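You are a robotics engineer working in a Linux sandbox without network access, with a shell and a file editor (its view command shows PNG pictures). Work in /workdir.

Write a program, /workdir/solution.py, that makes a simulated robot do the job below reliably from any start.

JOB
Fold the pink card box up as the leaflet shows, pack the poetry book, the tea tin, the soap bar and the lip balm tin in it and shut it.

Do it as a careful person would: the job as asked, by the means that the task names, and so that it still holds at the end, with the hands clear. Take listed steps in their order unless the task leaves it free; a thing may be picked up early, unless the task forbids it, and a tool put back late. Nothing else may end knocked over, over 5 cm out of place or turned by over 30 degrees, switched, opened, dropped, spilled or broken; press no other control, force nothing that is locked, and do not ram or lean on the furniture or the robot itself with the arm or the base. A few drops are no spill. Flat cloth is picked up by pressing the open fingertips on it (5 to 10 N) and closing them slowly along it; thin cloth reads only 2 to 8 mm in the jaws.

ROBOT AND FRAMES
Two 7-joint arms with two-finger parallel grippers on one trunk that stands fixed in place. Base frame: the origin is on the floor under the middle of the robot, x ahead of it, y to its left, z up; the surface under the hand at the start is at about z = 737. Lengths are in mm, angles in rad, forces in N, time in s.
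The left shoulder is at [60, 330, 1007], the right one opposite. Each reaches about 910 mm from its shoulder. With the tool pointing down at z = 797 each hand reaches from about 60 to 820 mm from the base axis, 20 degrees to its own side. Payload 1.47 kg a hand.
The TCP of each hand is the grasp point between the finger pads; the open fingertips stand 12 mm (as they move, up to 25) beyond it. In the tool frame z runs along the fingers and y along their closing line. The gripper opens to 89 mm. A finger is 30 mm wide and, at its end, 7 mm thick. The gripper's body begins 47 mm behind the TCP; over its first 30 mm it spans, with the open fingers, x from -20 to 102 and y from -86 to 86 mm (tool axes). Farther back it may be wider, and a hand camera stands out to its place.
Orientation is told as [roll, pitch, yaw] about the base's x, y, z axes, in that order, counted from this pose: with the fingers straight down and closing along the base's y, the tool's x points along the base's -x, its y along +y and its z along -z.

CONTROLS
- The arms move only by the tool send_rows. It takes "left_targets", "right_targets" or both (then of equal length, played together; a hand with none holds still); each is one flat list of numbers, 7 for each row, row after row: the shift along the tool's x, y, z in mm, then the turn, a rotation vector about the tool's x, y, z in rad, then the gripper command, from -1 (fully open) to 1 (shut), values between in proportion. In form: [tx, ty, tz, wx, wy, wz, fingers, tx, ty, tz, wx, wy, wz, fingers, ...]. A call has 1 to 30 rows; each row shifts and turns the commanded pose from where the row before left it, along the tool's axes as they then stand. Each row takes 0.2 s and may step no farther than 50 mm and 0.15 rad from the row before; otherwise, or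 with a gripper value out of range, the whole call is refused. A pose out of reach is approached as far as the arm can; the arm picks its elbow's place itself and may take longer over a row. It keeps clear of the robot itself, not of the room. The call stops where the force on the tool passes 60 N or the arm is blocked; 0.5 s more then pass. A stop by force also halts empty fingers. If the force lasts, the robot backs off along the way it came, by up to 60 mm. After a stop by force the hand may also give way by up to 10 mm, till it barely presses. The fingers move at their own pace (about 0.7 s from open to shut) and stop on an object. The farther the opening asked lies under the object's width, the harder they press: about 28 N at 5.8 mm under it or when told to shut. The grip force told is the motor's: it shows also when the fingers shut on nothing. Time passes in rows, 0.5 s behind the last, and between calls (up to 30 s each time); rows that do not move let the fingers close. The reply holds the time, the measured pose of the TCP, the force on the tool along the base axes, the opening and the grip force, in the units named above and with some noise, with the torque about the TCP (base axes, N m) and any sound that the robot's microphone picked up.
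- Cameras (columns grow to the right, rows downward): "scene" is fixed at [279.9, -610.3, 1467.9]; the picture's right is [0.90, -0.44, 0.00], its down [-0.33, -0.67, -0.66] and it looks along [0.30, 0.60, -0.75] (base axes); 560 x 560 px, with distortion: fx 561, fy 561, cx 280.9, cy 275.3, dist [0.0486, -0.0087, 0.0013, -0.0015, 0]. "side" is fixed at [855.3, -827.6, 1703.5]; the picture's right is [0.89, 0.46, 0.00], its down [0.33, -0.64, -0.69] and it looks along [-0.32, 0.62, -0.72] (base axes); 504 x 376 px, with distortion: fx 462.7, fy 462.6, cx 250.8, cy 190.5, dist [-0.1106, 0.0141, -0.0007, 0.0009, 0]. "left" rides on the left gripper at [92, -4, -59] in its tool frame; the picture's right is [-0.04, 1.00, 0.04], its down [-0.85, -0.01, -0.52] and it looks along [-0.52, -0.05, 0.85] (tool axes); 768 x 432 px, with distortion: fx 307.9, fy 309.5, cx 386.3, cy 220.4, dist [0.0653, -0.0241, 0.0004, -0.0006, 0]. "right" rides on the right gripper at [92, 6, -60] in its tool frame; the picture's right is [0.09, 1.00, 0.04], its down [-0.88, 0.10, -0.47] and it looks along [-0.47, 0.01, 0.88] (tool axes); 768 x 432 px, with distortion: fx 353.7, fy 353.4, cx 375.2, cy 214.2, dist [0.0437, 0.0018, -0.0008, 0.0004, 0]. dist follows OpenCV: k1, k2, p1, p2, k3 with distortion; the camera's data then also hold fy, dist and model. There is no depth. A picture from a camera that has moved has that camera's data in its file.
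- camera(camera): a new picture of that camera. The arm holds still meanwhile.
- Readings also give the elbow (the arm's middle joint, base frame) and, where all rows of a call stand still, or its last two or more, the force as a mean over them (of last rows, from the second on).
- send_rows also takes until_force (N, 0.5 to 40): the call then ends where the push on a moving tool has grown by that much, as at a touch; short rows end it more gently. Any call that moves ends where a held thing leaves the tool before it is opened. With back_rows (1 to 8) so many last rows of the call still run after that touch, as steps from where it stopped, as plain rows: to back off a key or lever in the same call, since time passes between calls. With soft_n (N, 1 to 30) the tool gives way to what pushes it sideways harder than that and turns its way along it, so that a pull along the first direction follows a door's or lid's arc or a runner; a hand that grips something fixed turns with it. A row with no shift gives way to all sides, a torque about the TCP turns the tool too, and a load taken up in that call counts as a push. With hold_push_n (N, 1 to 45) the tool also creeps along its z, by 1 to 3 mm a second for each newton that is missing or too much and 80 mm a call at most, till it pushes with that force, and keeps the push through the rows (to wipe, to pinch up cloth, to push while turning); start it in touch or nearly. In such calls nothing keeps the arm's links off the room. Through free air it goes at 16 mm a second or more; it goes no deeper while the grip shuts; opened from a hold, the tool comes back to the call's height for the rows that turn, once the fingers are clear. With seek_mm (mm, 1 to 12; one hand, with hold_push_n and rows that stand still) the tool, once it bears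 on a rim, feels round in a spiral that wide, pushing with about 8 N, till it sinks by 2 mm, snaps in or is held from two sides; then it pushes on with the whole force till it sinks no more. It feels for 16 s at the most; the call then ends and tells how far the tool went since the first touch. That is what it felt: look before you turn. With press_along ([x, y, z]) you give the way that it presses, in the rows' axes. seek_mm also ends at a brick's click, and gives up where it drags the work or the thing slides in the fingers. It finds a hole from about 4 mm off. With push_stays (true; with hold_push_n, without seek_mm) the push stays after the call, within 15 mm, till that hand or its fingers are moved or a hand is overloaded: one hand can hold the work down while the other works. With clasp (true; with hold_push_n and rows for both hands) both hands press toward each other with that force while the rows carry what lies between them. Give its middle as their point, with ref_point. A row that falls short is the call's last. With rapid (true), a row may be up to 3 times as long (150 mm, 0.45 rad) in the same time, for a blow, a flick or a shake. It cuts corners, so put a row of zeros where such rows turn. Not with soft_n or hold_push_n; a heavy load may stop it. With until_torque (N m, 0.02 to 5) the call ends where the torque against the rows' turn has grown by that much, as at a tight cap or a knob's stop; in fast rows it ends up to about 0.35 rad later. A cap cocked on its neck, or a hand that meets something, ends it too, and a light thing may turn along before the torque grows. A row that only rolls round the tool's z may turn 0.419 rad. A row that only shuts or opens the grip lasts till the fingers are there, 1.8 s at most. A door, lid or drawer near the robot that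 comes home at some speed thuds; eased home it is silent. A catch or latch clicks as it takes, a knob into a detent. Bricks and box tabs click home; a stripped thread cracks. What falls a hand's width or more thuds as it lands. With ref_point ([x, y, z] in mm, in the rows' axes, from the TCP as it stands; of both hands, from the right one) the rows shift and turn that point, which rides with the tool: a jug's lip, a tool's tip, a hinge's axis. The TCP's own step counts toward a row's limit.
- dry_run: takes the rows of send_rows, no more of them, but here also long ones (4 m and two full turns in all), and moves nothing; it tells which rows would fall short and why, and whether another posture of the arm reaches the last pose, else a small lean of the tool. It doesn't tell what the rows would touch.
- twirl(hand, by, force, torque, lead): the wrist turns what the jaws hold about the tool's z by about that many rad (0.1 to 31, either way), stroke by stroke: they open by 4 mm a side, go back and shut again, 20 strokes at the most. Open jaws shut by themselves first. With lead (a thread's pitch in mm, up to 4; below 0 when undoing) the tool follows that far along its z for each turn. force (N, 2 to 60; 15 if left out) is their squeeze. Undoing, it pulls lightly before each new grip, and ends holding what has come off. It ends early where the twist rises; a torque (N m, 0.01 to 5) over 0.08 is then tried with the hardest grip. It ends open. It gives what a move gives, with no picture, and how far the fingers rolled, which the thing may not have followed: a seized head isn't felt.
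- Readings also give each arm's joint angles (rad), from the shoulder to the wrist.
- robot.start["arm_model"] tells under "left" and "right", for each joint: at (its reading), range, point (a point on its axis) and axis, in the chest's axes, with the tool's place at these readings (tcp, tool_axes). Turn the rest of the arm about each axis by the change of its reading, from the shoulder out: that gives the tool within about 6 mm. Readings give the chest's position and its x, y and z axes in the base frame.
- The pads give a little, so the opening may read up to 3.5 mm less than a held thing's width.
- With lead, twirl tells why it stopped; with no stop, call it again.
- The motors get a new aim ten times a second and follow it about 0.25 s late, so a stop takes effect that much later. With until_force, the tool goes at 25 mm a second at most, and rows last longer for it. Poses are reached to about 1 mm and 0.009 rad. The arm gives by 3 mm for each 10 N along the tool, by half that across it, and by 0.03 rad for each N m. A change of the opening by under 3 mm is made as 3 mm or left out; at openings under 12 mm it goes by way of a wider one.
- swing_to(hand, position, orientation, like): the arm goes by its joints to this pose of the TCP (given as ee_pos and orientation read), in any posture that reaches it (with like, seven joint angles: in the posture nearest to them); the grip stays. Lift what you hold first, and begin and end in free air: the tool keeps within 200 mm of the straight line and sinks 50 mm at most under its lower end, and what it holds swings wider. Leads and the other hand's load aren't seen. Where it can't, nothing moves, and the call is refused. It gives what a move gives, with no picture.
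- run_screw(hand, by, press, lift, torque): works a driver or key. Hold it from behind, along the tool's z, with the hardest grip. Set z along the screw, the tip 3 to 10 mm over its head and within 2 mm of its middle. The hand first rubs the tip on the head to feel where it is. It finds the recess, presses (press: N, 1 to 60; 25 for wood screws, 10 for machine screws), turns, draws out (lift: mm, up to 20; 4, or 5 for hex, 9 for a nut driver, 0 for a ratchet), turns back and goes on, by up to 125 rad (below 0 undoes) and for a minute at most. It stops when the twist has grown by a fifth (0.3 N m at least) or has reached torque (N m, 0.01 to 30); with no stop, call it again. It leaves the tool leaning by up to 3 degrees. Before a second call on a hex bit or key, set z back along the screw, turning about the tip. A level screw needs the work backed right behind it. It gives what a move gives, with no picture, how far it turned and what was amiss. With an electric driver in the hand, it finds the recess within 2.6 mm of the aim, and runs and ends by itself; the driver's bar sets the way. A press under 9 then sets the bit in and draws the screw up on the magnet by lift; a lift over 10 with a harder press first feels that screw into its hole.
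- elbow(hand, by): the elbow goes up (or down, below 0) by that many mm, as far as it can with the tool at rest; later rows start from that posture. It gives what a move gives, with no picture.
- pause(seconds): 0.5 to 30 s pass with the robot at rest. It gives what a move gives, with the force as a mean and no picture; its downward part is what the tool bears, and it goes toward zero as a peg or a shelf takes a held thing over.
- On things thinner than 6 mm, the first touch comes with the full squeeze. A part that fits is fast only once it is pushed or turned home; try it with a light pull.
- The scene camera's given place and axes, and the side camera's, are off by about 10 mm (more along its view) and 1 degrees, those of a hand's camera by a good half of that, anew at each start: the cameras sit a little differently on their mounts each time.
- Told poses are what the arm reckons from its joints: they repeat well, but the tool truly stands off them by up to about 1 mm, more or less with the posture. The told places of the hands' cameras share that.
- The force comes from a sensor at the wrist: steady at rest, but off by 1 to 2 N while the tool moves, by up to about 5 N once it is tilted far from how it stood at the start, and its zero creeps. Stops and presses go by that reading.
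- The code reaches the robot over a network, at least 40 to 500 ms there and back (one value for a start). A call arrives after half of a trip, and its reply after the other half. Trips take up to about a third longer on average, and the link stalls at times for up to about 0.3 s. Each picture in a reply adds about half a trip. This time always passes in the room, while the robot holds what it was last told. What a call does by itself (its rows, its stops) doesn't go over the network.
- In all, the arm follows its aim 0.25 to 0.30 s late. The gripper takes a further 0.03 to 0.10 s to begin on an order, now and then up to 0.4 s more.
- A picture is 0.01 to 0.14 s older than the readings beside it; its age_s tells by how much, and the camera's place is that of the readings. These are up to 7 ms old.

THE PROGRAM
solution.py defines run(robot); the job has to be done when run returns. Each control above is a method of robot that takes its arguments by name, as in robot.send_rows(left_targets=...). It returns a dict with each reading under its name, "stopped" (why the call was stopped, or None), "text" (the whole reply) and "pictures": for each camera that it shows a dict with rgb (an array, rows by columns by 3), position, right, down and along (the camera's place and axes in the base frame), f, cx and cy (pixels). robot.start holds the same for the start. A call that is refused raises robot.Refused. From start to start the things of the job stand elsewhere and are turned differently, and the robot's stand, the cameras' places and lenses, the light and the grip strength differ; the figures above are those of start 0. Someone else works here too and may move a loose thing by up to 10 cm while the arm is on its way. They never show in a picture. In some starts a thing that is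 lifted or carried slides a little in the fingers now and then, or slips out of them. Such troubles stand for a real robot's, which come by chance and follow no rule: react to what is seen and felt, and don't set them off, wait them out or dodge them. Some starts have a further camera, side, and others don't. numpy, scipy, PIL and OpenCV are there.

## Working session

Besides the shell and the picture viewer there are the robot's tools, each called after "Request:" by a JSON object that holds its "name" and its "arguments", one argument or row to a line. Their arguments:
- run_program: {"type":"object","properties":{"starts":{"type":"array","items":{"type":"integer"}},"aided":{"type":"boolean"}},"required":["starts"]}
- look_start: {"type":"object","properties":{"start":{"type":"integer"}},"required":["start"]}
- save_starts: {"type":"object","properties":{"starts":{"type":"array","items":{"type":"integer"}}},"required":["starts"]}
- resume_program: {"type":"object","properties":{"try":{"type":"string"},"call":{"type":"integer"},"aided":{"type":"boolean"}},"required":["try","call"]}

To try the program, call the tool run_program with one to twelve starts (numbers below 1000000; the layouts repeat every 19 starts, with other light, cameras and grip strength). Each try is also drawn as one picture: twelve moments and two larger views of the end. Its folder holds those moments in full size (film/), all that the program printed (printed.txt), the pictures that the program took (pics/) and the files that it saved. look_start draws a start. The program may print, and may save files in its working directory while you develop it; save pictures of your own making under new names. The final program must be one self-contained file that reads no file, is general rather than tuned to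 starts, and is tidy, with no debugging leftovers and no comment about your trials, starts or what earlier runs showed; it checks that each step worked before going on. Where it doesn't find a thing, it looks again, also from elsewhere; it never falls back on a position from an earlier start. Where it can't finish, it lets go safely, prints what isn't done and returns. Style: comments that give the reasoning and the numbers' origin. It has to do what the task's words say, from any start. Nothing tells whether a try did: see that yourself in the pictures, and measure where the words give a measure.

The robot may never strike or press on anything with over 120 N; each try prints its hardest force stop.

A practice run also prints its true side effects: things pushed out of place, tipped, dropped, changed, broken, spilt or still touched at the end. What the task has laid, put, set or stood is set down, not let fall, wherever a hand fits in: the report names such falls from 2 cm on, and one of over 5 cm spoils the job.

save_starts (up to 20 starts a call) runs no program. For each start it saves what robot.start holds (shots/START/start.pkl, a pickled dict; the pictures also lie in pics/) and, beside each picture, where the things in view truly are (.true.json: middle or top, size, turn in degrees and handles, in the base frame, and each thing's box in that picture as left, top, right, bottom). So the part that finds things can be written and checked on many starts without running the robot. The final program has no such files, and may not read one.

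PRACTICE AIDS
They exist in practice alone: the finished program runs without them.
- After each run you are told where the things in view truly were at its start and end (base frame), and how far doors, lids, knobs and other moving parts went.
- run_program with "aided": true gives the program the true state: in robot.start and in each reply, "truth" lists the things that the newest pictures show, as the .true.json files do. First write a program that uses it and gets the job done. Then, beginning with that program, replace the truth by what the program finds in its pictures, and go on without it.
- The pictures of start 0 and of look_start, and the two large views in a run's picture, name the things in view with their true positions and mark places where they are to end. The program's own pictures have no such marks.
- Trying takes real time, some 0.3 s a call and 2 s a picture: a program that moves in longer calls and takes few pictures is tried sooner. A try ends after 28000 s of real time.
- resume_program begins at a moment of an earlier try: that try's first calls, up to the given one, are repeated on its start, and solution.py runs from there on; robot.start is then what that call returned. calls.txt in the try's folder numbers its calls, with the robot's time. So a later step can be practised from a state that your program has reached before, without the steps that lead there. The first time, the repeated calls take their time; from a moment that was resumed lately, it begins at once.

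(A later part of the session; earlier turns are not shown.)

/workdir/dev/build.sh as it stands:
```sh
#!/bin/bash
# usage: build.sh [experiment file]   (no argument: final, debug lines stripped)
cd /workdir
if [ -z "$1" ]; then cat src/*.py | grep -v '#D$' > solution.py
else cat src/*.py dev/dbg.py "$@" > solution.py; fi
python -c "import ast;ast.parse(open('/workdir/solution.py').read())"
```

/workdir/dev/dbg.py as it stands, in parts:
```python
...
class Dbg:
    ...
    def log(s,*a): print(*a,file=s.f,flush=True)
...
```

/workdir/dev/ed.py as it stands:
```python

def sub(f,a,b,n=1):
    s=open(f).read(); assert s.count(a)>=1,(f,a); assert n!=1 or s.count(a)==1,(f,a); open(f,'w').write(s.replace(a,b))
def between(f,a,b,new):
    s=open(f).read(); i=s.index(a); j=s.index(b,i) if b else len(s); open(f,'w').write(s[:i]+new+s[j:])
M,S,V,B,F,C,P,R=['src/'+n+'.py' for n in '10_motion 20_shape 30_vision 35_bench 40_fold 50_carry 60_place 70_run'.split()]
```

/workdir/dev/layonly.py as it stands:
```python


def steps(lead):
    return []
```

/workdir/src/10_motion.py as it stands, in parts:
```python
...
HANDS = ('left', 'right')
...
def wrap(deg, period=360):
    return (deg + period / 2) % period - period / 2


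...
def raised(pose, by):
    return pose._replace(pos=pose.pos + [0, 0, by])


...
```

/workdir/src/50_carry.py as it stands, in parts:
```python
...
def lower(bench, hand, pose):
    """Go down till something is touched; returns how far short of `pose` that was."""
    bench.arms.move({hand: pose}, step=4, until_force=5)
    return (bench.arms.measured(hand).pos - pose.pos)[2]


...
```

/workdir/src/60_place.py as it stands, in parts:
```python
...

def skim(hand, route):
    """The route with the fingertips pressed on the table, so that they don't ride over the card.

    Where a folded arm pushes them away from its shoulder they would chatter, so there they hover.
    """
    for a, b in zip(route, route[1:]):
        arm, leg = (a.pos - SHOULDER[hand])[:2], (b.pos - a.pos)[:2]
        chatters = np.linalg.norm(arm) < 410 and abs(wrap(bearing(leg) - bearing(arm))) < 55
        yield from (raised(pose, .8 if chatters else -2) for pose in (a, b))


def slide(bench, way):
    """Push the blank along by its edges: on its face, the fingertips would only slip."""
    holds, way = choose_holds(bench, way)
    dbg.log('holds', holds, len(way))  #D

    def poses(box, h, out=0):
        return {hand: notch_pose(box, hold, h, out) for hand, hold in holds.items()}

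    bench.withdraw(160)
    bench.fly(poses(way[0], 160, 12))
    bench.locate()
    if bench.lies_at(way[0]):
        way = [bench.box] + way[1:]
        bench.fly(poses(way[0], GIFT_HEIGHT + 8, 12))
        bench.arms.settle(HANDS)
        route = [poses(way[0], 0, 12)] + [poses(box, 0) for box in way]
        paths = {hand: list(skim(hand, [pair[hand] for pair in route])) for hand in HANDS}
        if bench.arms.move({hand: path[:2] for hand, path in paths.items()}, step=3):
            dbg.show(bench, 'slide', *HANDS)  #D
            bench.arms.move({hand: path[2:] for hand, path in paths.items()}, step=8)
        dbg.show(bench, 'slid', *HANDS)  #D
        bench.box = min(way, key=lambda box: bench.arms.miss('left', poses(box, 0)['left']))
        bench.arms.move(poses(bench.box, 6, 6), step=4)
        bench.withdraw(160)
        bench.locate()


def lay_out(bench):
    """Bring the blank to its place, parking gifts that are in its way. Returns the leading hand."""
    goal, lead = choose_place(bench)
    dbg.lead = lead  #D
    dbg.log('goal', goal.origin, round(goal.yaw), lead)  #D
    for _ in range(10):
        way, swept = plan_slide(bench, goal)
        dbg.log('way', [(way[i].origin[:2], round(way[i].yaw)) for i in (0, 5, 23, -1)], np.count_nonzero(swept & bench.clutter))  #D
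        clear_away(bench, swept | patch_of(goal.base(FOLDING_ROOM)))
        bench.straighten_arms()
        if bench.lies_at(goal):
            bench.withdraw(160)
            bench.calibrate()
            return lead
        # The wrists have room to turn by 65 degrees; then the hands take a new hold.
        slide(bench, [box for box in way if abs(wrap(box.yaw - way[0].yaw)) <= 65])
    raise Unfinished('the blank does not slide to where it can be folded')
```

```bash
cd /workdir && cat > /tmp/p.py <<'EOF'
exec(open('/workdir/dev/ed.py').read())
sub(P, "def skim(hand, route):", "def skim(hand, route, hover):")
sub(P, '''    Where a folded arm pushes them away from its shoulder they would chatter, so there they hover.
''', '''    Where a tightly folded arm pushes them away from its shoulder, friction would draw
    them into the table and make them chatter. There they go at the height `hover`.
''')
sub(P, "np.linalg.norm(arm) < 410", "np.linalg.norm(arm) < 345")
sub(P, "raised(pose, .8 if chatters else -2)", "raised(pose, hover if chatters else -2)")
sub(P, "def slide(bench, way):", "def slide(bench, way, hover):")
sub(P, "list(skim(hand, [pair[hand] for pair in route])) for hand in HANDS}", "list(skim(hand, [pair[hand] for pair in route], hover)) for hand in HANDS}")
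sub(P, """    for _ in range(10):
        way, swept""", """    # A hovering finger may ride over the card and leave it behind, so each time it goes lower.
    for hover in np.maximum(.8 - .4 * np.arange(12), -2):
        way, swept""")
sub(P, "if abs(wrap(box.yaw - way[0].yaw)) <= 65])", "if abs(wrap(box.yaw - way[0].yaw)) <= 65], hover)")
EOF
python /tmp/p.py; dev/build.sh dev/layonly.py; awk 'length>100 && !/#D$/ {print FNR": "length}' src/*.py; python -c "
for n in range(2010,2060): print(n,n%19,end='; ')"
```

```text
2010 15; 2011 16; 2012 17; 2013 18; 2014 0; 2015 1; 2016 2; 2017 3; 2018 4; 2019 5; 2020 6; 2021 7; 2022 8; 2023 9; 2024 10; 2025 11; 2026 12; 2027 13; 2028 14; 2029 15; 2030 16; 2031 17; 2032 18; 2033 0; 2034 1; 2035 2; 2036 3; 2037 4; 2038 5; 2039 6; 2040 7; 2041 8; 2042 9; 2043 10; 2044 11; 2045 12; 2046 13; 2047 14; 2048 15; 2049 16; 2050 17; 2051 18; 2052 0; 2053 1; 2054 2; 2055 3; 2056 4; 2057 5; 2058 6; 2059 7; 
```

Request:
{"name": "run_program", "arguments": {
  "starts": [2001,1090,1076,1101,1084,1078],
  "aided": true
}}

```text
start 2001: the program ran to its end; ended at 191 s after 88 calls; force stops 0; side effects: none; picture: runs/067_start2001/film.png
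truly, at the start (base frame, mm): pink card box middle [529.0, -1.0, 733.0], turned 101.0 degrees; poetry book middle [481.0, -230.0, 740.0], turned -77.0 degrees; pink card box inside top [527.0, -1.0, 734.0], turned 101.0 degrees; tea tin middle [648.0, 235.0, 741.0], turned -51.0 degrees; soap bar middle [513.0, 287.0, 741.0], turned -55.0 degrees; lip balm tin middle [572.0, -203.0, 740.0], turned -77.0 degrees; pink card box right front ear middle [581.0, 140.0, 733.0], turned to -0.0 degrees (shut 90.0, open 0.0); pink card box right side middle [505.0, 125.0, 733.0], turned to 0.0 degrees (shut 90.0, open 0.0); pink card box right back ear middle [431.0, 111.0, 733.0], turned to 0.0 degrees (shut 90.0, open 0.0); pink card box left lid wing middle [405.0, -144.0, 733.0], turned to 0.0 degrees (shut 90.0, open 0.0); pink card box left back ear middle [479.0, -141.0, 733.0], turned to 0.0 degrees (shut 90.0, open 0.0); pink card box wall top middle [628.0, 18.0, 733.0], turned to -0.0 degrees (shut 90.0, open 0.0); pink card box front wall middle [603.0, 14.0, 733.0], turned to -0.0 degrees (shut 90.0, open 0.0); pink card box inner wall middle [652.0, 23.0, 733.0], turned to -0.0 degrees (shut 90.0, open 0.0); pink card box left side middle [553.0, -127.0, 733.0], turned to 0.0 degrees (shut 90.0, open 0.0); pink card box right lid wing middle [361.0, 86.0, 733.0], turned to 0.0 degrees (shut 90.0, open 0.0)
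truly, at the end (base frame, mm): pink card box middle [405.0, 34.0, 733.0], turned -88.0 degrees; poetry book middle [481.0, -230.0, 740.0], turned -77.0 degrees; pink card box inside top [406.0, 34.0, 734.0], turned -88.0 degrees; tea tin middle [648.0, 235.0, 741.0], turned -51.0 degrees; soap bar middle [513.0, 287.0, 741.0], turned -55.0 degrees; lip balm tin middle [572.0, -203.0, 740.0], turned -77.0 degrees; pink card box right side middle [408.0, -94.0, 733.0], turned to 0.0 degrees (shut 90.0, open 0.0); pink card box left side middle [401.0, 162.0, 733.0], turned to 0.0 degrees (shut 90.0, open 0.0); pink card box right back ear middle [483.0, -92.0, 733.0], turned to 0.1 degrees (shut 90.0, open 0.0); pink card box left back ear middle [476.0, 164.0, 733.0], turned to -0.0 degrees (shut 90.0, open 0.0); pink card box right front ear middle [330.0, -96.0, 733.0], turned to 0.0 degrees (shut 90.0, open 0.0); pink card box left front ear middle [324.0, 160.0, 733.0], turned to 0.0 degrees (shut 90.0, open 0.0); pink card box right lid wing middle [556.0, -79.0, 733.0], turned to 0.0 degrees (shut 90.0, open 0.0); pink card box left lid wing middle [550.0, 155.0, 733.0], turned to 0.0 degrees (shut 90.0, open 0.0); pink card box back wall middle [480.0, 36.0, 733.0], turned to -0.0 degrees (shut 90.0, open 0.0); pink card box front wall middle [329.0, 32.0, 733.0], turned to -0.0 degrees (shut 90.0, open 0.0)
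truly, parts that move: pink card box right front ear turns from 90 (shut) to 0 (open) degrees: -0 at the start, -0 to -0 on the way, 0 at the end; pink card box right side turns from 90 (shut) to 0 (open) degrees: 0 at the start, 0 to 0 on the way, 0 at the end; pink card box right back ear turns from 90 (shut) to 0 (open) degrees: 0 at the start, 0 to 0.1 on the way, 0.1 at the end; pink card box left lid wing turns from 90 (shut) to 0 (open) degrees: 0 at the start, 0 to 0 on the way, 0 at the end; pink card box left back ear turns from 90 (shut) to 0 (open) degrees: 0 at the start, 0 to 0 on the way, -0 at the end; pink card box wall top turns from 90 (shut) to 0 (open) degrees: -0 at the start, -0 to -0 on the way, 0 at the end; pink card box front wall turns from 90 (shut) to 0 (open) degrees: -0 at the start, -0 to -0 on the way, -0 at the end; pink card box inner wall turns from 90 (shut) to 0 (open) degrees: -0 at the start, -0 to -0 on the way, 0 at the end
The box is folded, packed and shut.

start 1090: the program ran to its end; ended at 220 s after 105 calls; force stops 0; side effects: none; picture: runs/067_start1090/film.png
truly, at the start (base frame, mm): pink card box middle [507.0, -36.0, 742.0], turned 161.0 degrees; poetry book middle [445.0, -321.0, 749.0], turned 70.0 degrees; pink card box inside top [506.0, -38.0, 743.0], turned 161.0 degrees; tea tin middle [482.0, 175.0, 750.0], turned -41.0 degrees; soap bar middle [388.0, 292.0, 748.0], turned 3.0 degrees; lip balm tin middle [302.0, -151.0, 749.0], turned -167.0 degrees; pink card box right front ear middle [411.0, 79.0, 742.0], turned to -0.0 degrees (shut 90.0, open 0.0); pink card box lid flap middle [438.0, -237.0, 742.0], turned to 0.0 degrees (shut 90.0, open 0.0); pink card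 box inner wall middle [547.0, 82.0, 742.0], turned to -0.0 degrees (shut 90.0, open 0.0); pink card box wall top middle [539.0, 59.0, 742.0], turned to -0.0 degrees (shut 90.0, open 0.0); pink card box lid middle [459.0, -175.0, 742.0], turned to -0.0 degrees (shut 90.0, open 0.0); pink card box left lid wing middle [569.0, -215.0, 742.0], turned to 0.0 degrees (shut 90.0, open 0.0); pink card box front wall middle [531.0, 35.0, 742.0], turned to -0.0 degrees (shut 90.0, open 0.0); pink card box right side middle [385.0, 5.0, 742.0], turned to 0.0 degrees (shut 90.0, open 0.0); pink card box back wall middle [482.0, -108.0, 742.0], turned to -0.0 degrees (shut 90.0, open 0.0); pink card box left back ear middle [603.0, -149.0, 742.0], turned to 0.0 degrees (shut 90.0, open 0.0)
truly, at the end (base frame, mm): pink card box middle [415.0, -51.0, 742.0], turned -95.0 degrees; poetry book middle [445.0, -321.0, 749.0], turned 70.0 degrees; pink card box inside top [417.0, -51.0, 743.0], turned -95.0 degrees; tea tin middle [484.0, 215.0, 750.0], turned -41.0 degrees; soap bar middle [388.0, 292.0, 748.0], turned 3.0 degrees; lip balm tin middle [311.0, -267.0, 749.0], turned -166.0 degrees; pink card box left side middle [427.0, 77.0, 742.0], turned to 0.0 degrees (shut 90.0, open 0.0); pink card box right side middle [404.0, -179.0, 742.0], turned to 0.0 degrees (shut 90.0, open 0.0); pink card box left back ear middle [502.0, 70.0, 742.0], turned to 0.0 degrees (shut 90.0, open 0.0); pink card box right back ear middle [478.0, -185.0, 742.0], turned to 0.0 degrees (shut 90.0, open 0.0); pink card box left front ear middle [349.0, 84.0, 742.0], turned to 0.0 degrees (shut 90.0, open 0.0); pink card box right front ear middle [326.0, -171.0, 742.0], turned to 0.0 degrees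 (shut 90.0, open 0.0); pink card box left lid wing middle [574.0, 52.0, 742.0], turned to 0.0 degrees (shut 90.0, open 0.0); pink card box right lid wing middle [553.0, -181.0, 742.0], turned to 0.0 degrees (shut 90.0, open 0.0); pink card box back wall middle [491.0, -58.0, 742.0], turned to -0.0 degrees (shut 90.0, open 0.0); pink card box front wall middle [340.0, -44.0, 742.0], turned to -0.0 degrees (shut 90.0, open 0.0)
truly, parts that move: pink card box right front ear turns from 90 (shut) to 0 (open) degrees: -0 at the start, -0 to -0 on the way, 0 at the end; pink card box lid flap turns from 90 (shut) to 0 (open) degrees: 0 at the start, 0 to 0 on the way, -0 at the end; pink card box inner wall turns from 90 (shut) to 0 (open) degrees: -0 at the start, -0 to -0 on the way, 0 at the end; pink card box wall top turns from 90 (shut) to 0 (open) degrees: -0 at the start, -0 to -0 on the way, 0 at the end; pink card box lid turns from 90 (shut) to 0 (open) degrees: -0 at the start, -0 to -0 on the way, 0 at the end; pink card box left lid wing turns from 90 (shut) to 0 (open) degrees: 0 at the start, 0 to 0 on the way, 0 at the end; pink card box front wall turns from 90 (shut) to 0 (open) degrees: -0 at the start, -0 to -0 on the way, -0 at the end; pink card box right side turns from 90 (shut) to 0 (open) degrees: 0 at the start, 0 to 0 on the way, 0 at the end
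The box is folded, packed and shut.

start 1076: the program ran to its end; ended at 174 s after 86 calls; force stops 0; side effects: none; picture: runs/067_start1076/film.png
truly, at the start (base frame, mm): pink card box middle [559.0, 35.0, 736.0], turned -40.0 degrees; poetry book middle [379.0, 172.0, 742.0], turned 151.0 degrees; pink card box inside top [560.0, 37.0, 737.0], turned -40.0 degrees; tea tin middle [723.0, -121.0, 744.0], turned -178.0 degrees; soap bar middle [447.0, 230.0, 744.0], turned 116.0 degrees; lip balm tin middle [809.0, -106.0, 743.0], turned -137.0 degrees; pink card box left back ear middle [509.0, 175.0, 736.0], turned to 0.0 degrees (shut 90.0, open 0.0); pink card box left lid wing middle [565.0, 225.0, 736.0], turned to 0.0 degrees (shut 90.0, open 0.0); pink card box left side middle [461.0, 118.0, 736.0], turned to 0.0 degrees (shut 90.0, open 0.0); pink card box left front ear middle [411.0, 58.0, 736.0], turned to -0.0 degrees (shut 90.0, open 0.0); pink card box inner wall middle [478.0, -60.0, 736.0], turned to -0.0 degrees (shut 90.0, open 0.0); pink card box wall top middle [494.0, -42.0, 736.0], turned to -0.0 degrees (shut 90.0, open 0.0); pink card box back wall middle [607.0, 93.0, 736.0], turned to -0.0 degrees (shut 90.0, open 0.0); pink card box front wall middle [510.0, -23.0, 736.0], turned to -0.0 degrees (shut 90.0, open 0.0); pink card box lid middle [653.0, 147.0, 736.0], turned to -0.0 degrees (shut 90.0, open 0.0); pink card box right front ear middle [606.0, -107.0, 736.0], turned to -0.0 degrees (shut 90.0, open 0.0)
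truly, at the end (base frame, mm): pink card box middle [422.0, 90.0, 736.0], turned -81.0 degrees; poetry book middle [614.0, 331.0, 742.0], turned 151.0 degrees; pink card box inside top [424.0, 91.0, 737.0], turned -81.0 degrees; tea tin middle [723.0, -121.0, 744.0], turned -178.0 degrees; soap bar middle [517.0, 349.0, 744.0], turned 116.0 degrees; lip balm tin middle [809.0, -106.0, 743.0], turned -137.0 degrees; pink card box left side middle [402.0, 217.0, 736.0], turned to 0.0 degrees (shut 90.0, open 0.0); pink card box right side middle [442.0, -36.0, 736.0], turned to -0.0 degrees (shut 90.0, open 0.0); pink card box right back ear middle [516.0, -24.0, 736.0], turned to 0.0 degrees (shut 90.0, open 0.0); pink card box left back ear middle [477.0, 228.0, 736.0], turned to -0.0 degrees (shut 90.0, open 0.0); pink card box left front ear middle [325.0, 205.0, 736.0], turned to 0.0 degrees (shut 90.0, open 0.0); pink card box right front ear middle [365.0, -48.0, 736.0], turned to 0.0 degrees (shut 90.0, open 0.0); pink card box right lid wing middle [587.0, -3.0, 736.0], turned to 0.0 degrees (shut 90.0, open 0.0); pink card box left lid wing middle [551.0, 229.0, 736.0], turned to -0.0 degrees (shut 90.0, open 0.0); pink card box back wall middle [497.0, 102.0, 736.0], turned to -0.0 degrees (shut 90.0, open 0.0); pink card box front wall middle [347.0, 79.0, 736.0], turned to -0.0 degrees (shut 90.0, open 0.0)
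truly, parts that move: pink card box left back ear turns from 90 (shut) to 0 (open) degrees: 0 at the start, 0 to 0 on the way, -0 at the end; pink card box left lid wing turns from 90 (shut) to 0 (open) degrees: 0 at the start, 0 to 0 on the way, -0 at the end; pink card box left side turns from 90 (shut) to 0 (open) degrees: 0 at the start, 0 to 0 on the way, 0 at the end; pink card box left front ear turns from 90 (shut) to 0 (open) degrees: -0 at the start, -0 to -0 on the way, 0 at the end; pink card box inner wall turns from 90 (shut) to 0 (open) degrees: -0 at the start, -0 to -0 on the way, 0 at the end; pink card box wall top turns from 90 (shut) to 0 (open) degrees: -0 at the start, -0 to -0 on the way, 0 at the end; pink card box back wall turns from 90 (shut) to 0 (open) degrees: -0 at the start, -0 to -0 on the way, -0 at the end; pink card box front wall turns from 90 (shut) to 0 (open) degrees: -0 at the start, -0 to -0 on the way, -0 at the end
The box is folded, packed and shut.

start 1101: the program ran to its end; ended at 195 s after 90 calls; force stops 0; side effects: none; picture: runs/067_start1101/film.png
truly, at the start (base frame, mm): pink card box middle [474.0, 68.0, 749.0], turned 156.0 degrees; poetry book middle [353.0, 274.0, 757.0], turned -130.0 degrees; pink card box inside top [473.0, 66.0, 750.0], turned 156.0 degrees; tea tin middle [607.0, -157.0, 757.0], turned -115.0 degrees; soap bar middle [435.0, -212.0, 756.0], turned 70.0 degrees; lip balm tin middle [340.0, 378.0, 756.0], turned -46.0 degrees; pink card box lid flap middle [387.0, -126.0, 749.0], turned to 0.0 degrees (shut 90.0, open 0.0); pink card box right front ear middle [389.0, 191.0, 749.0], turned to -0.0 degrees (shut 90.0, open 0.0); pink card box lid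 middle [414.0, -66.0, 749.0], turned to -0.0 degrees (shut 90.0, open 0.0); pink card box right lid wing middle [306.0, -20.0, 749.0], turned to 0.0 degrees (shut 90.0, open 0.0); pink card box right side middle [357.0, 120.0, 749.0], turned to 0.0 degrees (shut 90.0, open 0.0); pink card box back wall middle [443.0, -1.0, 749.0], turned to -0.0 degrees (shut 90.0, open 0.0); pink card box inner wall middle [525.0, 182.0, 749.0], turned to -0.0 degrees (shut 90.0, open 0.0); pink card box wall top middle [515.0, 160.0, 749.0], turned to -0.0 degrees (shut 90.0, open 0.0); pink card box left lid wing middle [520.0, -116.0, 749.0], turned to 0.0 degrees (shut 90.0, open 0.0); pink card box front wall middle [505.0, 137.0, 749.0], turned to -0.0 degrees (shut 90.0, open 0.0)
truly, at the end (base frame, mm): pink card box middle [368.0, 76.0, 749.0], turned -82.0 degrees; poetry book middle [288.0, 306.0, 757.0], turned -130.0 degrees; pink card box inside top [369.0, 76.0, 750.0], turned -82.0 degrees; tea tin middle [607.0, -157.0, 757.0], turned -115.0 degrees; soap bar middle [435.0, -212.0, 756.0], turned 70.0 degrees; lip balm tin middle [340.0, 378.0, 756.0], turned -46.0 degrees; pink card box left side middle [351.0, 203.0, 749.0], turned to 0.0 degrees (shut 90.0, open 0.0); pink card box right side middle [385.0, -51.0, 749.0], turned to 0.0 degrees (shut 90.0, open 0.0); pink card box left back ear middle [425.0, 213.0, 749.0], turned to -0.0 degrees (shut 90.0, open 0.0); pink card box right back ear middle [459.0, -41.0, 749.0], turned to -0.0 degrees (shut 90.0, open 0.0); pink card box left front ear middle [273.0, 192.0, 749.0], turned to 0.0 degrees (shut 90.0, open 0.0); pink card box right front ear middle [308.0, -61.0, 749.0], turned to -0.0 degrees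 (shut 90.0, open 0.0); pink card box left lid wing middle [499.0, 212.0, 749.0], turned to 0.0 degrees (shut 90.0, open 0.0); pink card box right lid wing middle [531.0, -20.0, 749.0], turned to 0.0 degrees (shut 90.0, open 0.0); pink card box back wall middle [443.0, 86.0, 749.0], turned to -0.0 degrees (shut 90.0, open 0.0); pink card box front wall middle [293.0, 66.0, 749.0], turned to -0.0 degrees (shut 90.0, open 0.0)
truly, parts that move: pink card box lid flap turns from 90 (shut) to 0 (open) degrees: 0 at the start, 0 to 0 on the way, -0 at the end; pink card box right front ear turns from 90 (shut) to 0 (open) degrees: -0 at the start, -0 to -0 on the way, -0 at the end; pink card box lid turns from 90 (shut) to 0 (open) degrees: -0 at the start, -0 to -0 on the way, 0 at the end; pink card box right lid wing turns from 90 (shut) to 0 (open) degrees: 0 at the start, 0 to 0 on the way, 0 at the end; pink card box right side turns from 90 (shut) to 0 (open) degrees: 0 at the start, 0 to 0 on the way, 0 at the end; pink card box back wall turns from 90 (shut) to 0 (open) degrees: -0 at the start, -0 to -0 on the way, -0 at the end; pink card box inner wall turns from 90 (shut) to 0 (open) degrees: -0 at the start, -0 to -0 on the way, 0 at the end; pink card box wall top turns from 90 (shut) to 0 (open) degrees: -0 at the start, -0 to -0 on the way, 0 at the end
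The box is folded, packed and shut.

start 1084: the program ran to its end; ended at 272 s after 111 calls; force stops 0; side effects: none; picture: runs/067_start1084/film.png
truly, at the start (base frame, mm): pink card box middle [471.0, -55.0, 742.0], turned 109.0 degrees; poetry book middle [381.0, 177.0, 748.0], turned -137.0 degrees; pink card box inside top [470.0, -55.0, 743.0], turned 109.0 degrees; tea tin middle [553.0, -366.0, 750.0], turned -37.0 degrees; soap bar middle [293.0, 94.0, 749.0], turned 171.0 degrees; lip balm tin middle [442.0, -281.0, 749.0], turned -56.0 degrees; pink card box left back ear middle [442.0, -200.0, 742.0], turned to 0.0 degrees (shut 90.0, open 0.0); pink card box left lid wing middle [369.0, -214.0, 742.0], turned to 0.0 degrees (shut 90.0, open 0.0); pink card box left side middle [513.0, -176.0, 742.0], turned to 0.0 degrees (shut 90.0, open 0.0); small bulb middle [417.0, -539.0, 765.0], turned -144.0 degrees; pink card box left front ear middle [586.0, -151.0, 742.0], turned to -0.0 degrees (shut 90.0, open 0.0); pink card box right side middle [430.0, 67.0, 742.0], turned to 0.0 degrees (shut 90.0, open 0.0); pink card box right back ear middle [359.0, 42.0, 742.0], turned to 0.0 degrees (shut 90.0, open 0.0); pink card box lid middle [333.0, -102.0, 742.0], turned to -0.0 degrees (shut 90.0, open 0.0); pink card box back wall middle [400.0, -79.0, 742.0], turned to -0.0 degrees (shut 90.0, open 0.0); pink card box lid flap middle [270.0, -123.0, 742.0], turned to 0.0 degrees (shut 90.0, open 0.0)
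truly, at the end (base frame, mm): pink card box middle [393.0, -50.0, 742.0], turned -95.0 degrees; poetry book middle [606.0, 153.0, 748.0], turned -137.0 degrees; pink card box inside top [394.0, -50.0, 743.0], turned -95.0 degrees; tea tin middle [553.0, -366.0, 750.0], turned -37.0 degrees; soap bar middle [271.0, 192.0, 749.0], turned 171.0 degrees; lip balm tin middle [442.0, -281.0, 749.0], turned -56.0 degrees; pink card box left side middle [405.0, 77.0, 742.0], turned to 0.0 degrees (shut 90.0, open 0.0); pink card box right side middle [381.0, -178.0, 742.0], turned to 0.0 degrees (shut 90.0, open 0.0); pink card box left back ear middle [480.0, 70.0, 742.0], turned to 0.0 degrees (shut 90.0, open 0.0); pink card box right back ear middle [455.0, -185.0, 742.0], turned to 0.0 degrees (shut 90.0, open 0.0); pink card box left front ear middle [328.0, 85.0, 742.0], turned to -0.0 degrees (shut 90.0, open 0.0); pink card box right front ear middle [303.0, -170.0, 742.0], turned to 0.0 degrees (shut 90.0, open 0.0); pink card box left lid wing middle [552.0, 52.0, 742.0], turned to 0.0 degrees (shut 90.0, open 0.0); pink card box right lid wing middle [530.0, -181.0, 742.0], turned to 0.0 degrees (shut 90.0, open 0.0); pink card box back wall middle [468.0, -57.0, 742.0], turned to -0.0 degrees (shut 90.0, open 0.0); pink card box front wall middle [317.0, -43.0, 742.0], turned to -0.0 degrees (shut 90.0, open 0.0)
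truly, parts that move: pink card box left back ear turns from 90 (shut) to 0 (open) degrees: 0 at the start, 0 to 0 on the way, 0 at the end; pink card box left lid wing turns from 90 (shut) to 0 (open) degrees: 0 at the start, 0 to 0 on the way, 0 at the end; pink card box left side turns from 90 (shut) to 0 (open) degrees: 0 at the start, 0 to 0 on the way, 0 at the end; pink card box left front ear turns from 90 (shut) to 0 (open) degrees: -0 at the start, -0 to -0 on the way, -0 at the end; pink card box right side turns from 90 (shut) to 0 (open) degrees: 0 at the start, 0 to 0 on the way, 0 at the end; pink card box right back ear turns from 90 (shut) to 0 (open) degrees: 0 at the start, 0 to 0.2 on the way, 0 at the end; pink card box lid turns from 90 (shut) to 0 (open) degrees: -0 at the start, -0 to -0 on the way, 0 at the end; pink card box back wall turns from 90 (shut) to 0 (open) degrees: -0 at the start, -0 to -0 on the way, -0 at the end
The box is folded, packed and shut.

start 1078: the program ran to its end; ended at 115 s after 50 calls; force stops 0; side effects: none; picture: runs/067_start1078/film.png
truly, at the start (base frame, mm): pink card box middle [434.0, 17.0, 733.0], turned -95.0 degrees; poetry book middle [488.0, -271.0, 740.0], turned -93.0 degrees; pink card box inside top [435.0, 17.0, 735.0], turned -95.0 degrees; tea tin middle [659.0, 208.0, 740.0], turned 95.0 degrees; soap bar middle [429.0, 266.0, 740.0], turned -145.0 degrees; lip balm tin middle [322.0, -209.0, 740.0], turned -20.0 degrees; pink card box left side middle [445.0, 145.0, 733.0], turned to 0.0 degrees (shut 90.0, open 0.0); pink card box left front ear middle [368.0, 152.0, 733.0], turned to -0.0 degrees (shut 90.0, open 0.0); pink card box left back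 ear middle [520.0, 138.0, 733.0], turned to 0.0 degrees (shut 90.0, open 0.0); pink card box right side middle [422.0, -110.0, 733.0], turned to 0.0 degrees (shut 90.0, open 0.0); pink card box right back ear middle [497.0, -117.0, 733.0], turned to 0.0 degrees (shut 90.0, open 0.0); pink card box right front ear middle [345.0, -103.0, 733.0], turned to -0.0 degrees (shut 90.0, open 0.0); pink card box front wall middle [358.0, 24.0, 733.0], turned to -0.0 degrees (shut 90.0, open 0.0); pink card box wall top middle [334.0, 27.0, 733.0], turned to -0.0 degrees (shut 90.0, open 0.0); pink card box left lid wing middle [592.0, 121.0, 733.0], turned to 0.0 degrees (shut 90.0, open 0.0); pink card box inner wall middle [309.0, 29.0, 733.0], turned to -0.0 degrees (shut 90.0, open 0.0)
truly, at the end (base frame, mm): pink card box middle [403.0, 20.0, 733.0], turned -90.0 degrees; poetry book middle [488.0, -271.0, 740.0], turned -93.0 degrees; pink card box inside top [405.0, 20.0, 735.0], turned -90.0 degrees; tea tin middle [659.0, 208.0, 740.0], turned 95.0 degrees; soap bar middle [429.0, 266.0, 740.0], turned -145.0 degrees; lip balm tin middle [322.0, -209.0, 740.0], turned -20.0 degrees; pink card box right side middle [404.0, -108.0, 733.0], turned to 0.0 degrees (shut 90.0, open 0.0); pink card box left side middle [403.0, 148.0, 733.0], turned to 0.0 degrees (shut 90.0, open 0.0); pink card box right back ear middle [479.0, -108.0, 733.0], turned to 0.0 degrees (shut 90.0, open 0.0); pink card box left back ear middle [478.0, 148.0, 733.0], turned to 0.0 degrees (shut 90.0, open 0.0); pink card box right front ear middle [326.0, -108.0, 733.0], turned to 0.0 degrees (shut 90.0, open 0.0); pink card box left front ear middle [325.0, 148.0, 733.0], turned to 0.0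 degrees (shut 90.0, open 0.0); pink card box right lid wing middle [552.0, -97.0, 733.0], turned to -0.0 degrees (shut 90.0, open 0.0); pink card box left lid wing middle [552.0, 138.0, 733.0], turned to 0.0 degrees (shut 90.0, open 0.0); pink card box back wall middle [479.0, 20.0, 733.0], turned to -0.0 degrees (shut 90.0, open 0.0); pink card box front wall middle [328.0, 20.0, 733.0], turned to -0.0 degrees (shut 90.0, open 0.0)
truly, parts that move: pink card box left side turns from 90 (shut) to 0 (open) degrees: 0 at the start, 0 to 0 on the way, 0 at the end; pink card box left front ear turns from 90 (shut) to 0 (open) degrees: -0 at the start, -0 to -0 on the way, 0 at the end; pink card box left back ear turns from 90 (shut) to 0 (open) degrees: 0 at the start, 0 to 0 on the way, 0 at the end; pink card box right side turns from 90 (shut) to 0 (open) degrees: 0 at the start, 0 to 0 on the way, 0 at the end; pink card box right back ear turns from 90 (shut) to 0 (open) degrees: 0 at the start, 0 to 0 on the way, 0 at the end; pink card box right front ear turns from 90 (shut) to 0 (open) degrees: -0 at the start, -0 to -0 on the way, 0 at the end; pink card box front wall turns from 90 (shut) to 0 (open) degrees: -0 at the start, -0 to -0 on the way, -0 at the end; pink card box wall top turns from 90 (shut) to 0 (open) degrees: -0 at the start, -0 to -0 on the way, 0 at the end
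The box is folded, packed and shut.
```

```bash
cd /workdir; cat > dev/slides.py <<'EOF'
import glob,re,sys
for d in sorted(glob.glob('/workdir/runs/'+sys.argv[1]+'_*')):
    L=open(d+'/log.txt').read().split('\n'); o=[]
    for l in L:
        if ' slid ' in l:
            z=[float(m.split()[-1]) for m in re.findall(r'tip\[([^\]]*)\]',l)]
            o.append(f'{z[0]:.1f}/{z[1]:.1f}')
    print(d[-13:],int(d.split('start')[1])%19,' '.join(o),'rounds',sum(l.startswith('way') for l in L))
EOF
python dev/slides.py 067; python dev/sum.py 067 | cut -c1-200 | head -30
```

```text
067_start1076 12 0.0/-1.5 rounds 2
067_start1078 14 -0.2/0.0 rounds 2
067_start1084 1 0.2/-0.1 -0.2/0.0 -0.0/-0.1 rounds 4
067_start1090 7 0.0/0.0 0.2/-0.1 0.3/-0.1 rounds 4
067_start1101 18 0.0/0.0 0.0/-0.1 0.0/-0.1 rounds 4
067_start2001 6 0.0/-0.3 -0.2/-0.3 0.0/-0.3 -0.1/-0.1 rounds 5
# 067_start1076 The box is folded, packed and shut.
   STATE BW=-0 FW=-0 IW=0 LBE=-0 LFE=0 LLW=-0 LS=0 L=0 LF=-0 RBE=0 RFE=0 RLW=0 RS=-0 WT=0
   elbows 3.0
# 067_start1078 The box is folded, packed and shut.
   STATE BW=-0 FW=-0 IW=0 LBE=0 LFE=0 LLW=0 LS=0 L=0 LF=0 RBE=0 RFE=0 RLW=-0 RS=0 WT=0
   elbows 1.0
# 067_start1084 The box is folded, packed and shut.
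   TWISTED left [2.944, 0.513, -2.471, 2.546, 0.36, 1.04, 1.148]
   TWISTED now left [0.084, -0.529, 0.007, 2.222, 0.003, 1.452, 0.089]
   STATE BW=-0 FW=-0 IW=0 LBE=0 LFE=-0 LLW=0 LS=0 L=0 LF=-0 RBE=0 RFE=0 RLW=0 RS=0 WT=0
   elbows 3.0
# 067_start1090 The box is folded, packed and shut.
   STATE BW=-0 FW=-0 IW=0 LBE=0 LFE=0 LLW=0 LS=0 L=0 LF=-0 RBE=0 RFE=0 RLW=0 RS=0 WT=0
   elbows 2.0
# 067_start1101 The box is folded, packed and shut.
   STATE BW=-0 FW=-0 IW=0 LBE=-0 LFE=0 LLW=0 LS=0 L=0 LF=-0 RBE=-0 RFE=-0 RLW=0 RS=0 WT=0
   elbows 1.0
# 067_start2001 The box is folded, packed and shut.
   STATE BW=-0 FW=-0 IW=0 LBE=-0 LFE=0 LLW=0 LS=0 L=0 LF=0 RBE=0 RFE=0 RLW=0 RS=0 WT=0
   elbows 1.0
```

```bash
cd /workdir && grep -l "LOST" runs/*/log.txt; grep -h "held thing" runs/0[4-6]*/log.txt | cut -c1-170 | sort | uniq -c | sort -rn | head; echo; grep -H "lowered" runs/0[5-6]*/log.txt | awk '{print $1,$3}' | awk '$2>3 || $2<-2.5' | head -40; echo; for d in runs/0[4-6]*; do [ -f $d/log.txt ] && n=$(grep -c "^pick" $d/log.txt) && p=$(grep -c "^park" $d/log.txt) && [ $((n-p)) -gt 4 ] && echo $d $n $p; done
```

```text
runs/048_start1057/log.txt
runs/051_start1063/log.txt
      1   [48] TEXT stopped in row 5 (left hand): the held thing left the tool; the commanded pose is now the measured one
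      1   [382] TEXT heard: thud | stopped in row 8 (left hand): the held thing left the tool; the commanded pose is now the measured one
      1   [263] TEXT stopped in row 4 (right hand): the held thing left the tool; the commanded pose is now the measured one
      1   [25] TEXT stopped in row 9 (left hand): the held thing left the tool; the commanded pose is now the measured one
      1   [256] TEXT stopped in row 1 (right hand): the held thing left the tool; the commanded pose is now the measured one
      1   [245] TEXT stopped in row 3 (right hand): the held thing left the tool; the commanded pose is now the measured one
      1   [244] TEXT stopped in row 2 (right hand): the held thing left the tool; the commanded pose is now the measured one
      1   [243] TEXT stopped in row 3 (right hand): the held thing left the tool; the commanded pose is now the measured one
      1   [237] TEXT stopped in row 4 (right hand): the held thing left the tool; the commanded pose is now the measured one
      1   [232] TEXT stopped in row 4 (left hand): the held thing left the tool; the commanded pose is now the measured one

runs/051_start1061/log.txt:[340] 17.8
runs/051_start1063/log.txt:[24] 6.5
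runs/051_start1063/log.txt:[356] 3.2
runs/051_start1063/log.txt:[414] 3.5
runs/057_start1072/log.txt:[37] 14.2
runs/057_start1076/log.txt:[429] 4.9
runs/057_start1077/log.txt:[311] 3.4
runs/064_start1099/log.txt:[310] 7.3
runs/064_start1099/log.txt:[339] 7.4
runs/064_start1105/log.txt:[401] 4.4

runs/044_start1046 8 2
runs/044_start1047 7 1
runs/044_start1049 8 2
runs/048_start1053 20 9
runs/048_start1055 6 1
runs/051_start1061 8 1
runs/051_start1063 9 1
runs/059_start1091 10 4
runs/064_start1105 8 3
```

```bash
cd /workdir && grep -n -B6 -A14 "LOST" runs/051_start1063/log.txt | cut -c1-200; cat runs/051_start1063/printed.txt; echo; grep -n -B4 -A8 "lowered 7" runs/064_start1099/log.txt | cut -c1-200; grep -n -B4 -A6 "lowered 14" runs/057_start1072/log.txt | cut -c1-200
```

```text
160-[370] gripped 58.3 l tip[-229.6 -67. 4.8] F[-0.1 0. 0. ] w56.7 box[-0.1 -1.4 1.9] -84 0
161-[374] POOR v46 0.62 err[-4.6 4.2] -1.4
162-  fly miss {'right': 2.2}
163-[380] seen v47 0.98 err[-0.3 0.9] 0.5
164-  [382] TEXT heard: thud | stopped in row 8 (left hand): the held thing left the tool; the commanded pose is now the measured one
165-  fly miss {'left': 17.0}
166:[384] LOST l tip[-200.4 -20.2 302.8] F[0. 0.2 0.2] w0.0 box[ 0.3 -0.9 1.9] -84 0
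167-pick poetry book left 410 0 [282.5 311.7]
168-[388] gift poetry book h0 v48 true[-212.5 22.4 9.9] -8 [57.0, 38.0] 0
169-[390] gift poetry book h0 v49 [-215.5 22.9] -7 [58.4 44.1] true[-212.5 22.4 9.9] -8 [57.0, 38.0] 0
170-pick poetry book left 269 0 [373.2 308.1]
171-  [391] elbow left 134 z1214 j[ 0.6 -1.  -0.5  2.8 -0.4  1.2  1.3] 807.2
172-  [392] TEXT left hand out of reach, approached as far as the arm can: row 1
173-  [392] elbow left 35 z1240 j[ 0.2 -0.8 -0.1  2.8 -0.1  1.1  1. ] 808.5
174-  [394] elbow left 131 z1261 j[ 0.8 -0.7 -0.7  2.6 -0.5  1.1 -1.2] 814.4
175-  [395] TEXT left hand out of reach, approached as far as the arm can: row 1
176-  [395] elbow left 47 z1286 j[ 0.3 -0.5 -0.3  2.6 -0.2  1.  -1.4] 815.7
177-[397] gift poetry book h0 v50 [-213.2 23.5] -7 [57.7 38.4] true[-212.5 22.4 9.9] -8 [57.0, 38.0] 0
178-[400] gripped 57.7 l tip[-213.5 23.7 3.7] F[-0.4 0.3 0.3] w56.7 box[ 0.3 -0.9 1.9] -84 0
179-[404] POOR v51 0.60 err[-4.3 3.5] -0.3
180-  fly miss {'right': 1.7}
The box is folded, packed and shut.

125-  [300] elbow right -19 z1273 j[ 0.1 -0.6 -0.1  2.7 -0.1  1.1 -0.1] 654.4
126-[302] gift tea tin h0 v32 [291.6 -28.4] -77 [65. 39.] true[291.6 -28.2 8.4] -77 [64.0, 39.0] 0
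127-[305] gripped 65.0 r tip[291.5 -28.9 5.4] F[0.4 0. 0.4] w64.0 box[ 1. -0.9 1.4] -93 0
128-  fly miss {'right': 1.6}
129:[310] lowered 7.3 r tip[-23.2 6.2 14.1] F[0.1 0.3 0.8] w64.0 box[ 1. -0.9 1.4] -93 0
130-[314] gift tea tin h0 v33 [-23. 5.9] -0 [65.4 38. ] true[-23.3 6. 11.4] -0 [64.0, 39.0] 0
131-[318] seen v34 0.97 err[-0.6 1.6] -0.0 left wing=79/93
132-== [318] 685s pack the poetry book
133-pick poetry book left 125 0 [683.  287.1]
134-  fly miss {'right': 2.1}
135-[324] gift poetry book h0 v35 [-325.6 257.1] 37 [64.1 46.5] true[-324.1 259.2 8.4] 37 [62.0, 42.0] 0
136-[327] gripped 64.1 l tip[-326.6 257.6 5.2] F[-0.3 -0.7 2.7] w62.3 box[ 0.6 -1.6 1.4] -93 0
137-  fly miss {'left': 1.7}
138-  fly miss {'left': 1.5}
139-  fly miss {'left': 2.3}
140:[339] lowered 7.4 l tip[24.9 6.1 14. ] F[-0.1 -0.6 0.8] w62.3 box[ 0.6 -1.6 1.4] -93 0
141-[343] gift poetry book h0 v36 [22.5 6.9] 0 [64. 44.8] true[22.3 6.4 11.4] 1 [62.0, 42.0] 0
142-[347] seen v37 1.00 err[-0.5 1.3] 0.0 left wing=79/93
143-== [347] 736s pack the lip balm tin
144-pick lip balm tin left 286 0 [613.6 164.2]
145-[351] gift lip balm tin h0 v38 [-202.7 202.1] 63 [37. 37.] true[-203.1 200.4 8.4] -32 [37.0, 37.0] 0
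146-[354] gripped 37.0 l tip[-202.3 202. 5.2] F[ 0. -0.7 0.1] w36.8 LF=63 box[ 0.5 -1.3 1.4] -93 0
147-  fly miss {'left': 1.5}
148-  fly miss {'left': 1.6}
13-pick lip balm tin left 345 0 [451.  205.6]
14-[31] gift lip balm tin h0 v03 [-213.4 91.6] 56 [38.6 38.5] true[-212.7 91.5 9.1] -65 [38.0, 38.0] 0
15-[34] gripped 38.6 l tip[-212.9 91.1 4.5] F[-0.2 -0.2 0. ] w37.6 box[-1.5 0.1 1.1] -43 0
16-park lip balm tin [558. 360.] -6.804083374843678
17:[37] lowered 14.2 l tip[-237.1 277.9 18.1] F[-0.2 0.2 0. ] w37.6 box[-1.5 0.1 1.1] -43 0
18-park lip balm tin [450. 285.] -14.579614905490704
19-[40] lowered 0.3 l tip[-265.5 149.5 4.2] F[-0.6 0.2 0.6] w37.6 box[-1.5 0.1 1.1] -43 0
20-holds {'left': Hold(notch=(137.5, 109, 25), side=-1, heading=0), 'right': Hold(notch=(120, -115, -45), side=1, heading=180)} 29
21-[47] seen v04 1.00 err[1.2 0.3] 0.2
22-  [48] elbow right -147 z1207 j[ 2.5 -0.7 -2.1  2.  -0.8  0.9 -1.6] 106.4
23-  [49] TEXT right hand out of reach, approached as far as the arm can: row 1
```

```bash
cd /workdir && dev/build.sh; grep -c "dbg\|truth\|open(" solution.py; cp solution.py dev/solution_068.py; sed -n '/^def skim/,/^# -----/p' solution.py
```

```text
0
def skim(hand, route, hover):
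    """The route with the fingertips pressed on the table, so that they don't ride over the card.

    Where a tightly folded arm pushes them away from its shoulder, friction would draw
    them into the table and make them chatter. There they go at the height `hover`.
    """
    for a, b in zip(route, route[1:]):
        arm, leg = (a.pos - SHOULDER[hand])[:2], (b.pos - a.pos)[:2]
        chatters = np.linalg.norm(arm) < 345 and abs(wrap(bearing(leg) - bearing(arm))) < 55
        yield from (raised(pose, hover if chatters else -2) for pose in (a, b))


def slide(bench, way, hover):
    """Push the blank along by its edges: on its face, the fingertips would only slip."""
    holds, way = choose_holds(bench, way)

    def poses(box, h, out=0):
        return {hand: notch_pose(box, hold, h, out) for hand, hold in holds.items()}

    bench.withdraw(160)
    bench.fly(poses(way[0], 160, 12))
    bench.locate()
    if bench.lies_at(way[0]):
        way = [bench.box] + way[1:]
        bench.fly(poses(way[0], GIFT_HEIGHT + 8, 12))
        bench.arms.settle(HANDS)
        route = [poses(way[0], 0, 12)] + [poses(box, 0) for box in way]
        paths = {hand: list(skim(hand, [pair[hand] for pair in route], hover)) for hand in HANDS}
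        if bench.arms.move({hand: path[:2] for hand, path in paths.items()}, step=3):
            bench.arms.move({hand: path[2:] for hand, path in paths.items()}, step=8)
        bench.box = min(way, key=lambda box: bench.arms.miss('left', poses(box, 0)['left']))
        bench.arms.move(poses(bench.box, 6, 6), step=4)
        bench.withdraw(160)
        bench.locate()


def lay_out(bench):
    """Bring the blank to its place, parking gifts that are in its way. Returns the leading hand."""
    goal, lead = choose_place(bench)
    # A hovering finger may ride over the card and leave it behind, so each time it goes lower.
    for hover in np.maximum(.8 - .4 * np.arange(12), -2):
        way, swept = plan_slide(bench, goal)
        clear_away(bench, swept | patch_of(goal.base(FOLDING_ROOM)))
        bench.straighten_arms()
        if bench.lies_at(goal):
            bench.withdraw(160)
            bench.calibrate()
            return lead
        # The wrists have room to turn by 65 degrees; then the hands take a new hold.
        slide(bench, [box for box in way if abs(wrap(box.yaw - way[0].yaw)) <= 65], hover)
    raise Unfinished('the blank does not slide to where it can be folded')


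# ----------------------------------------------------------------------------
```

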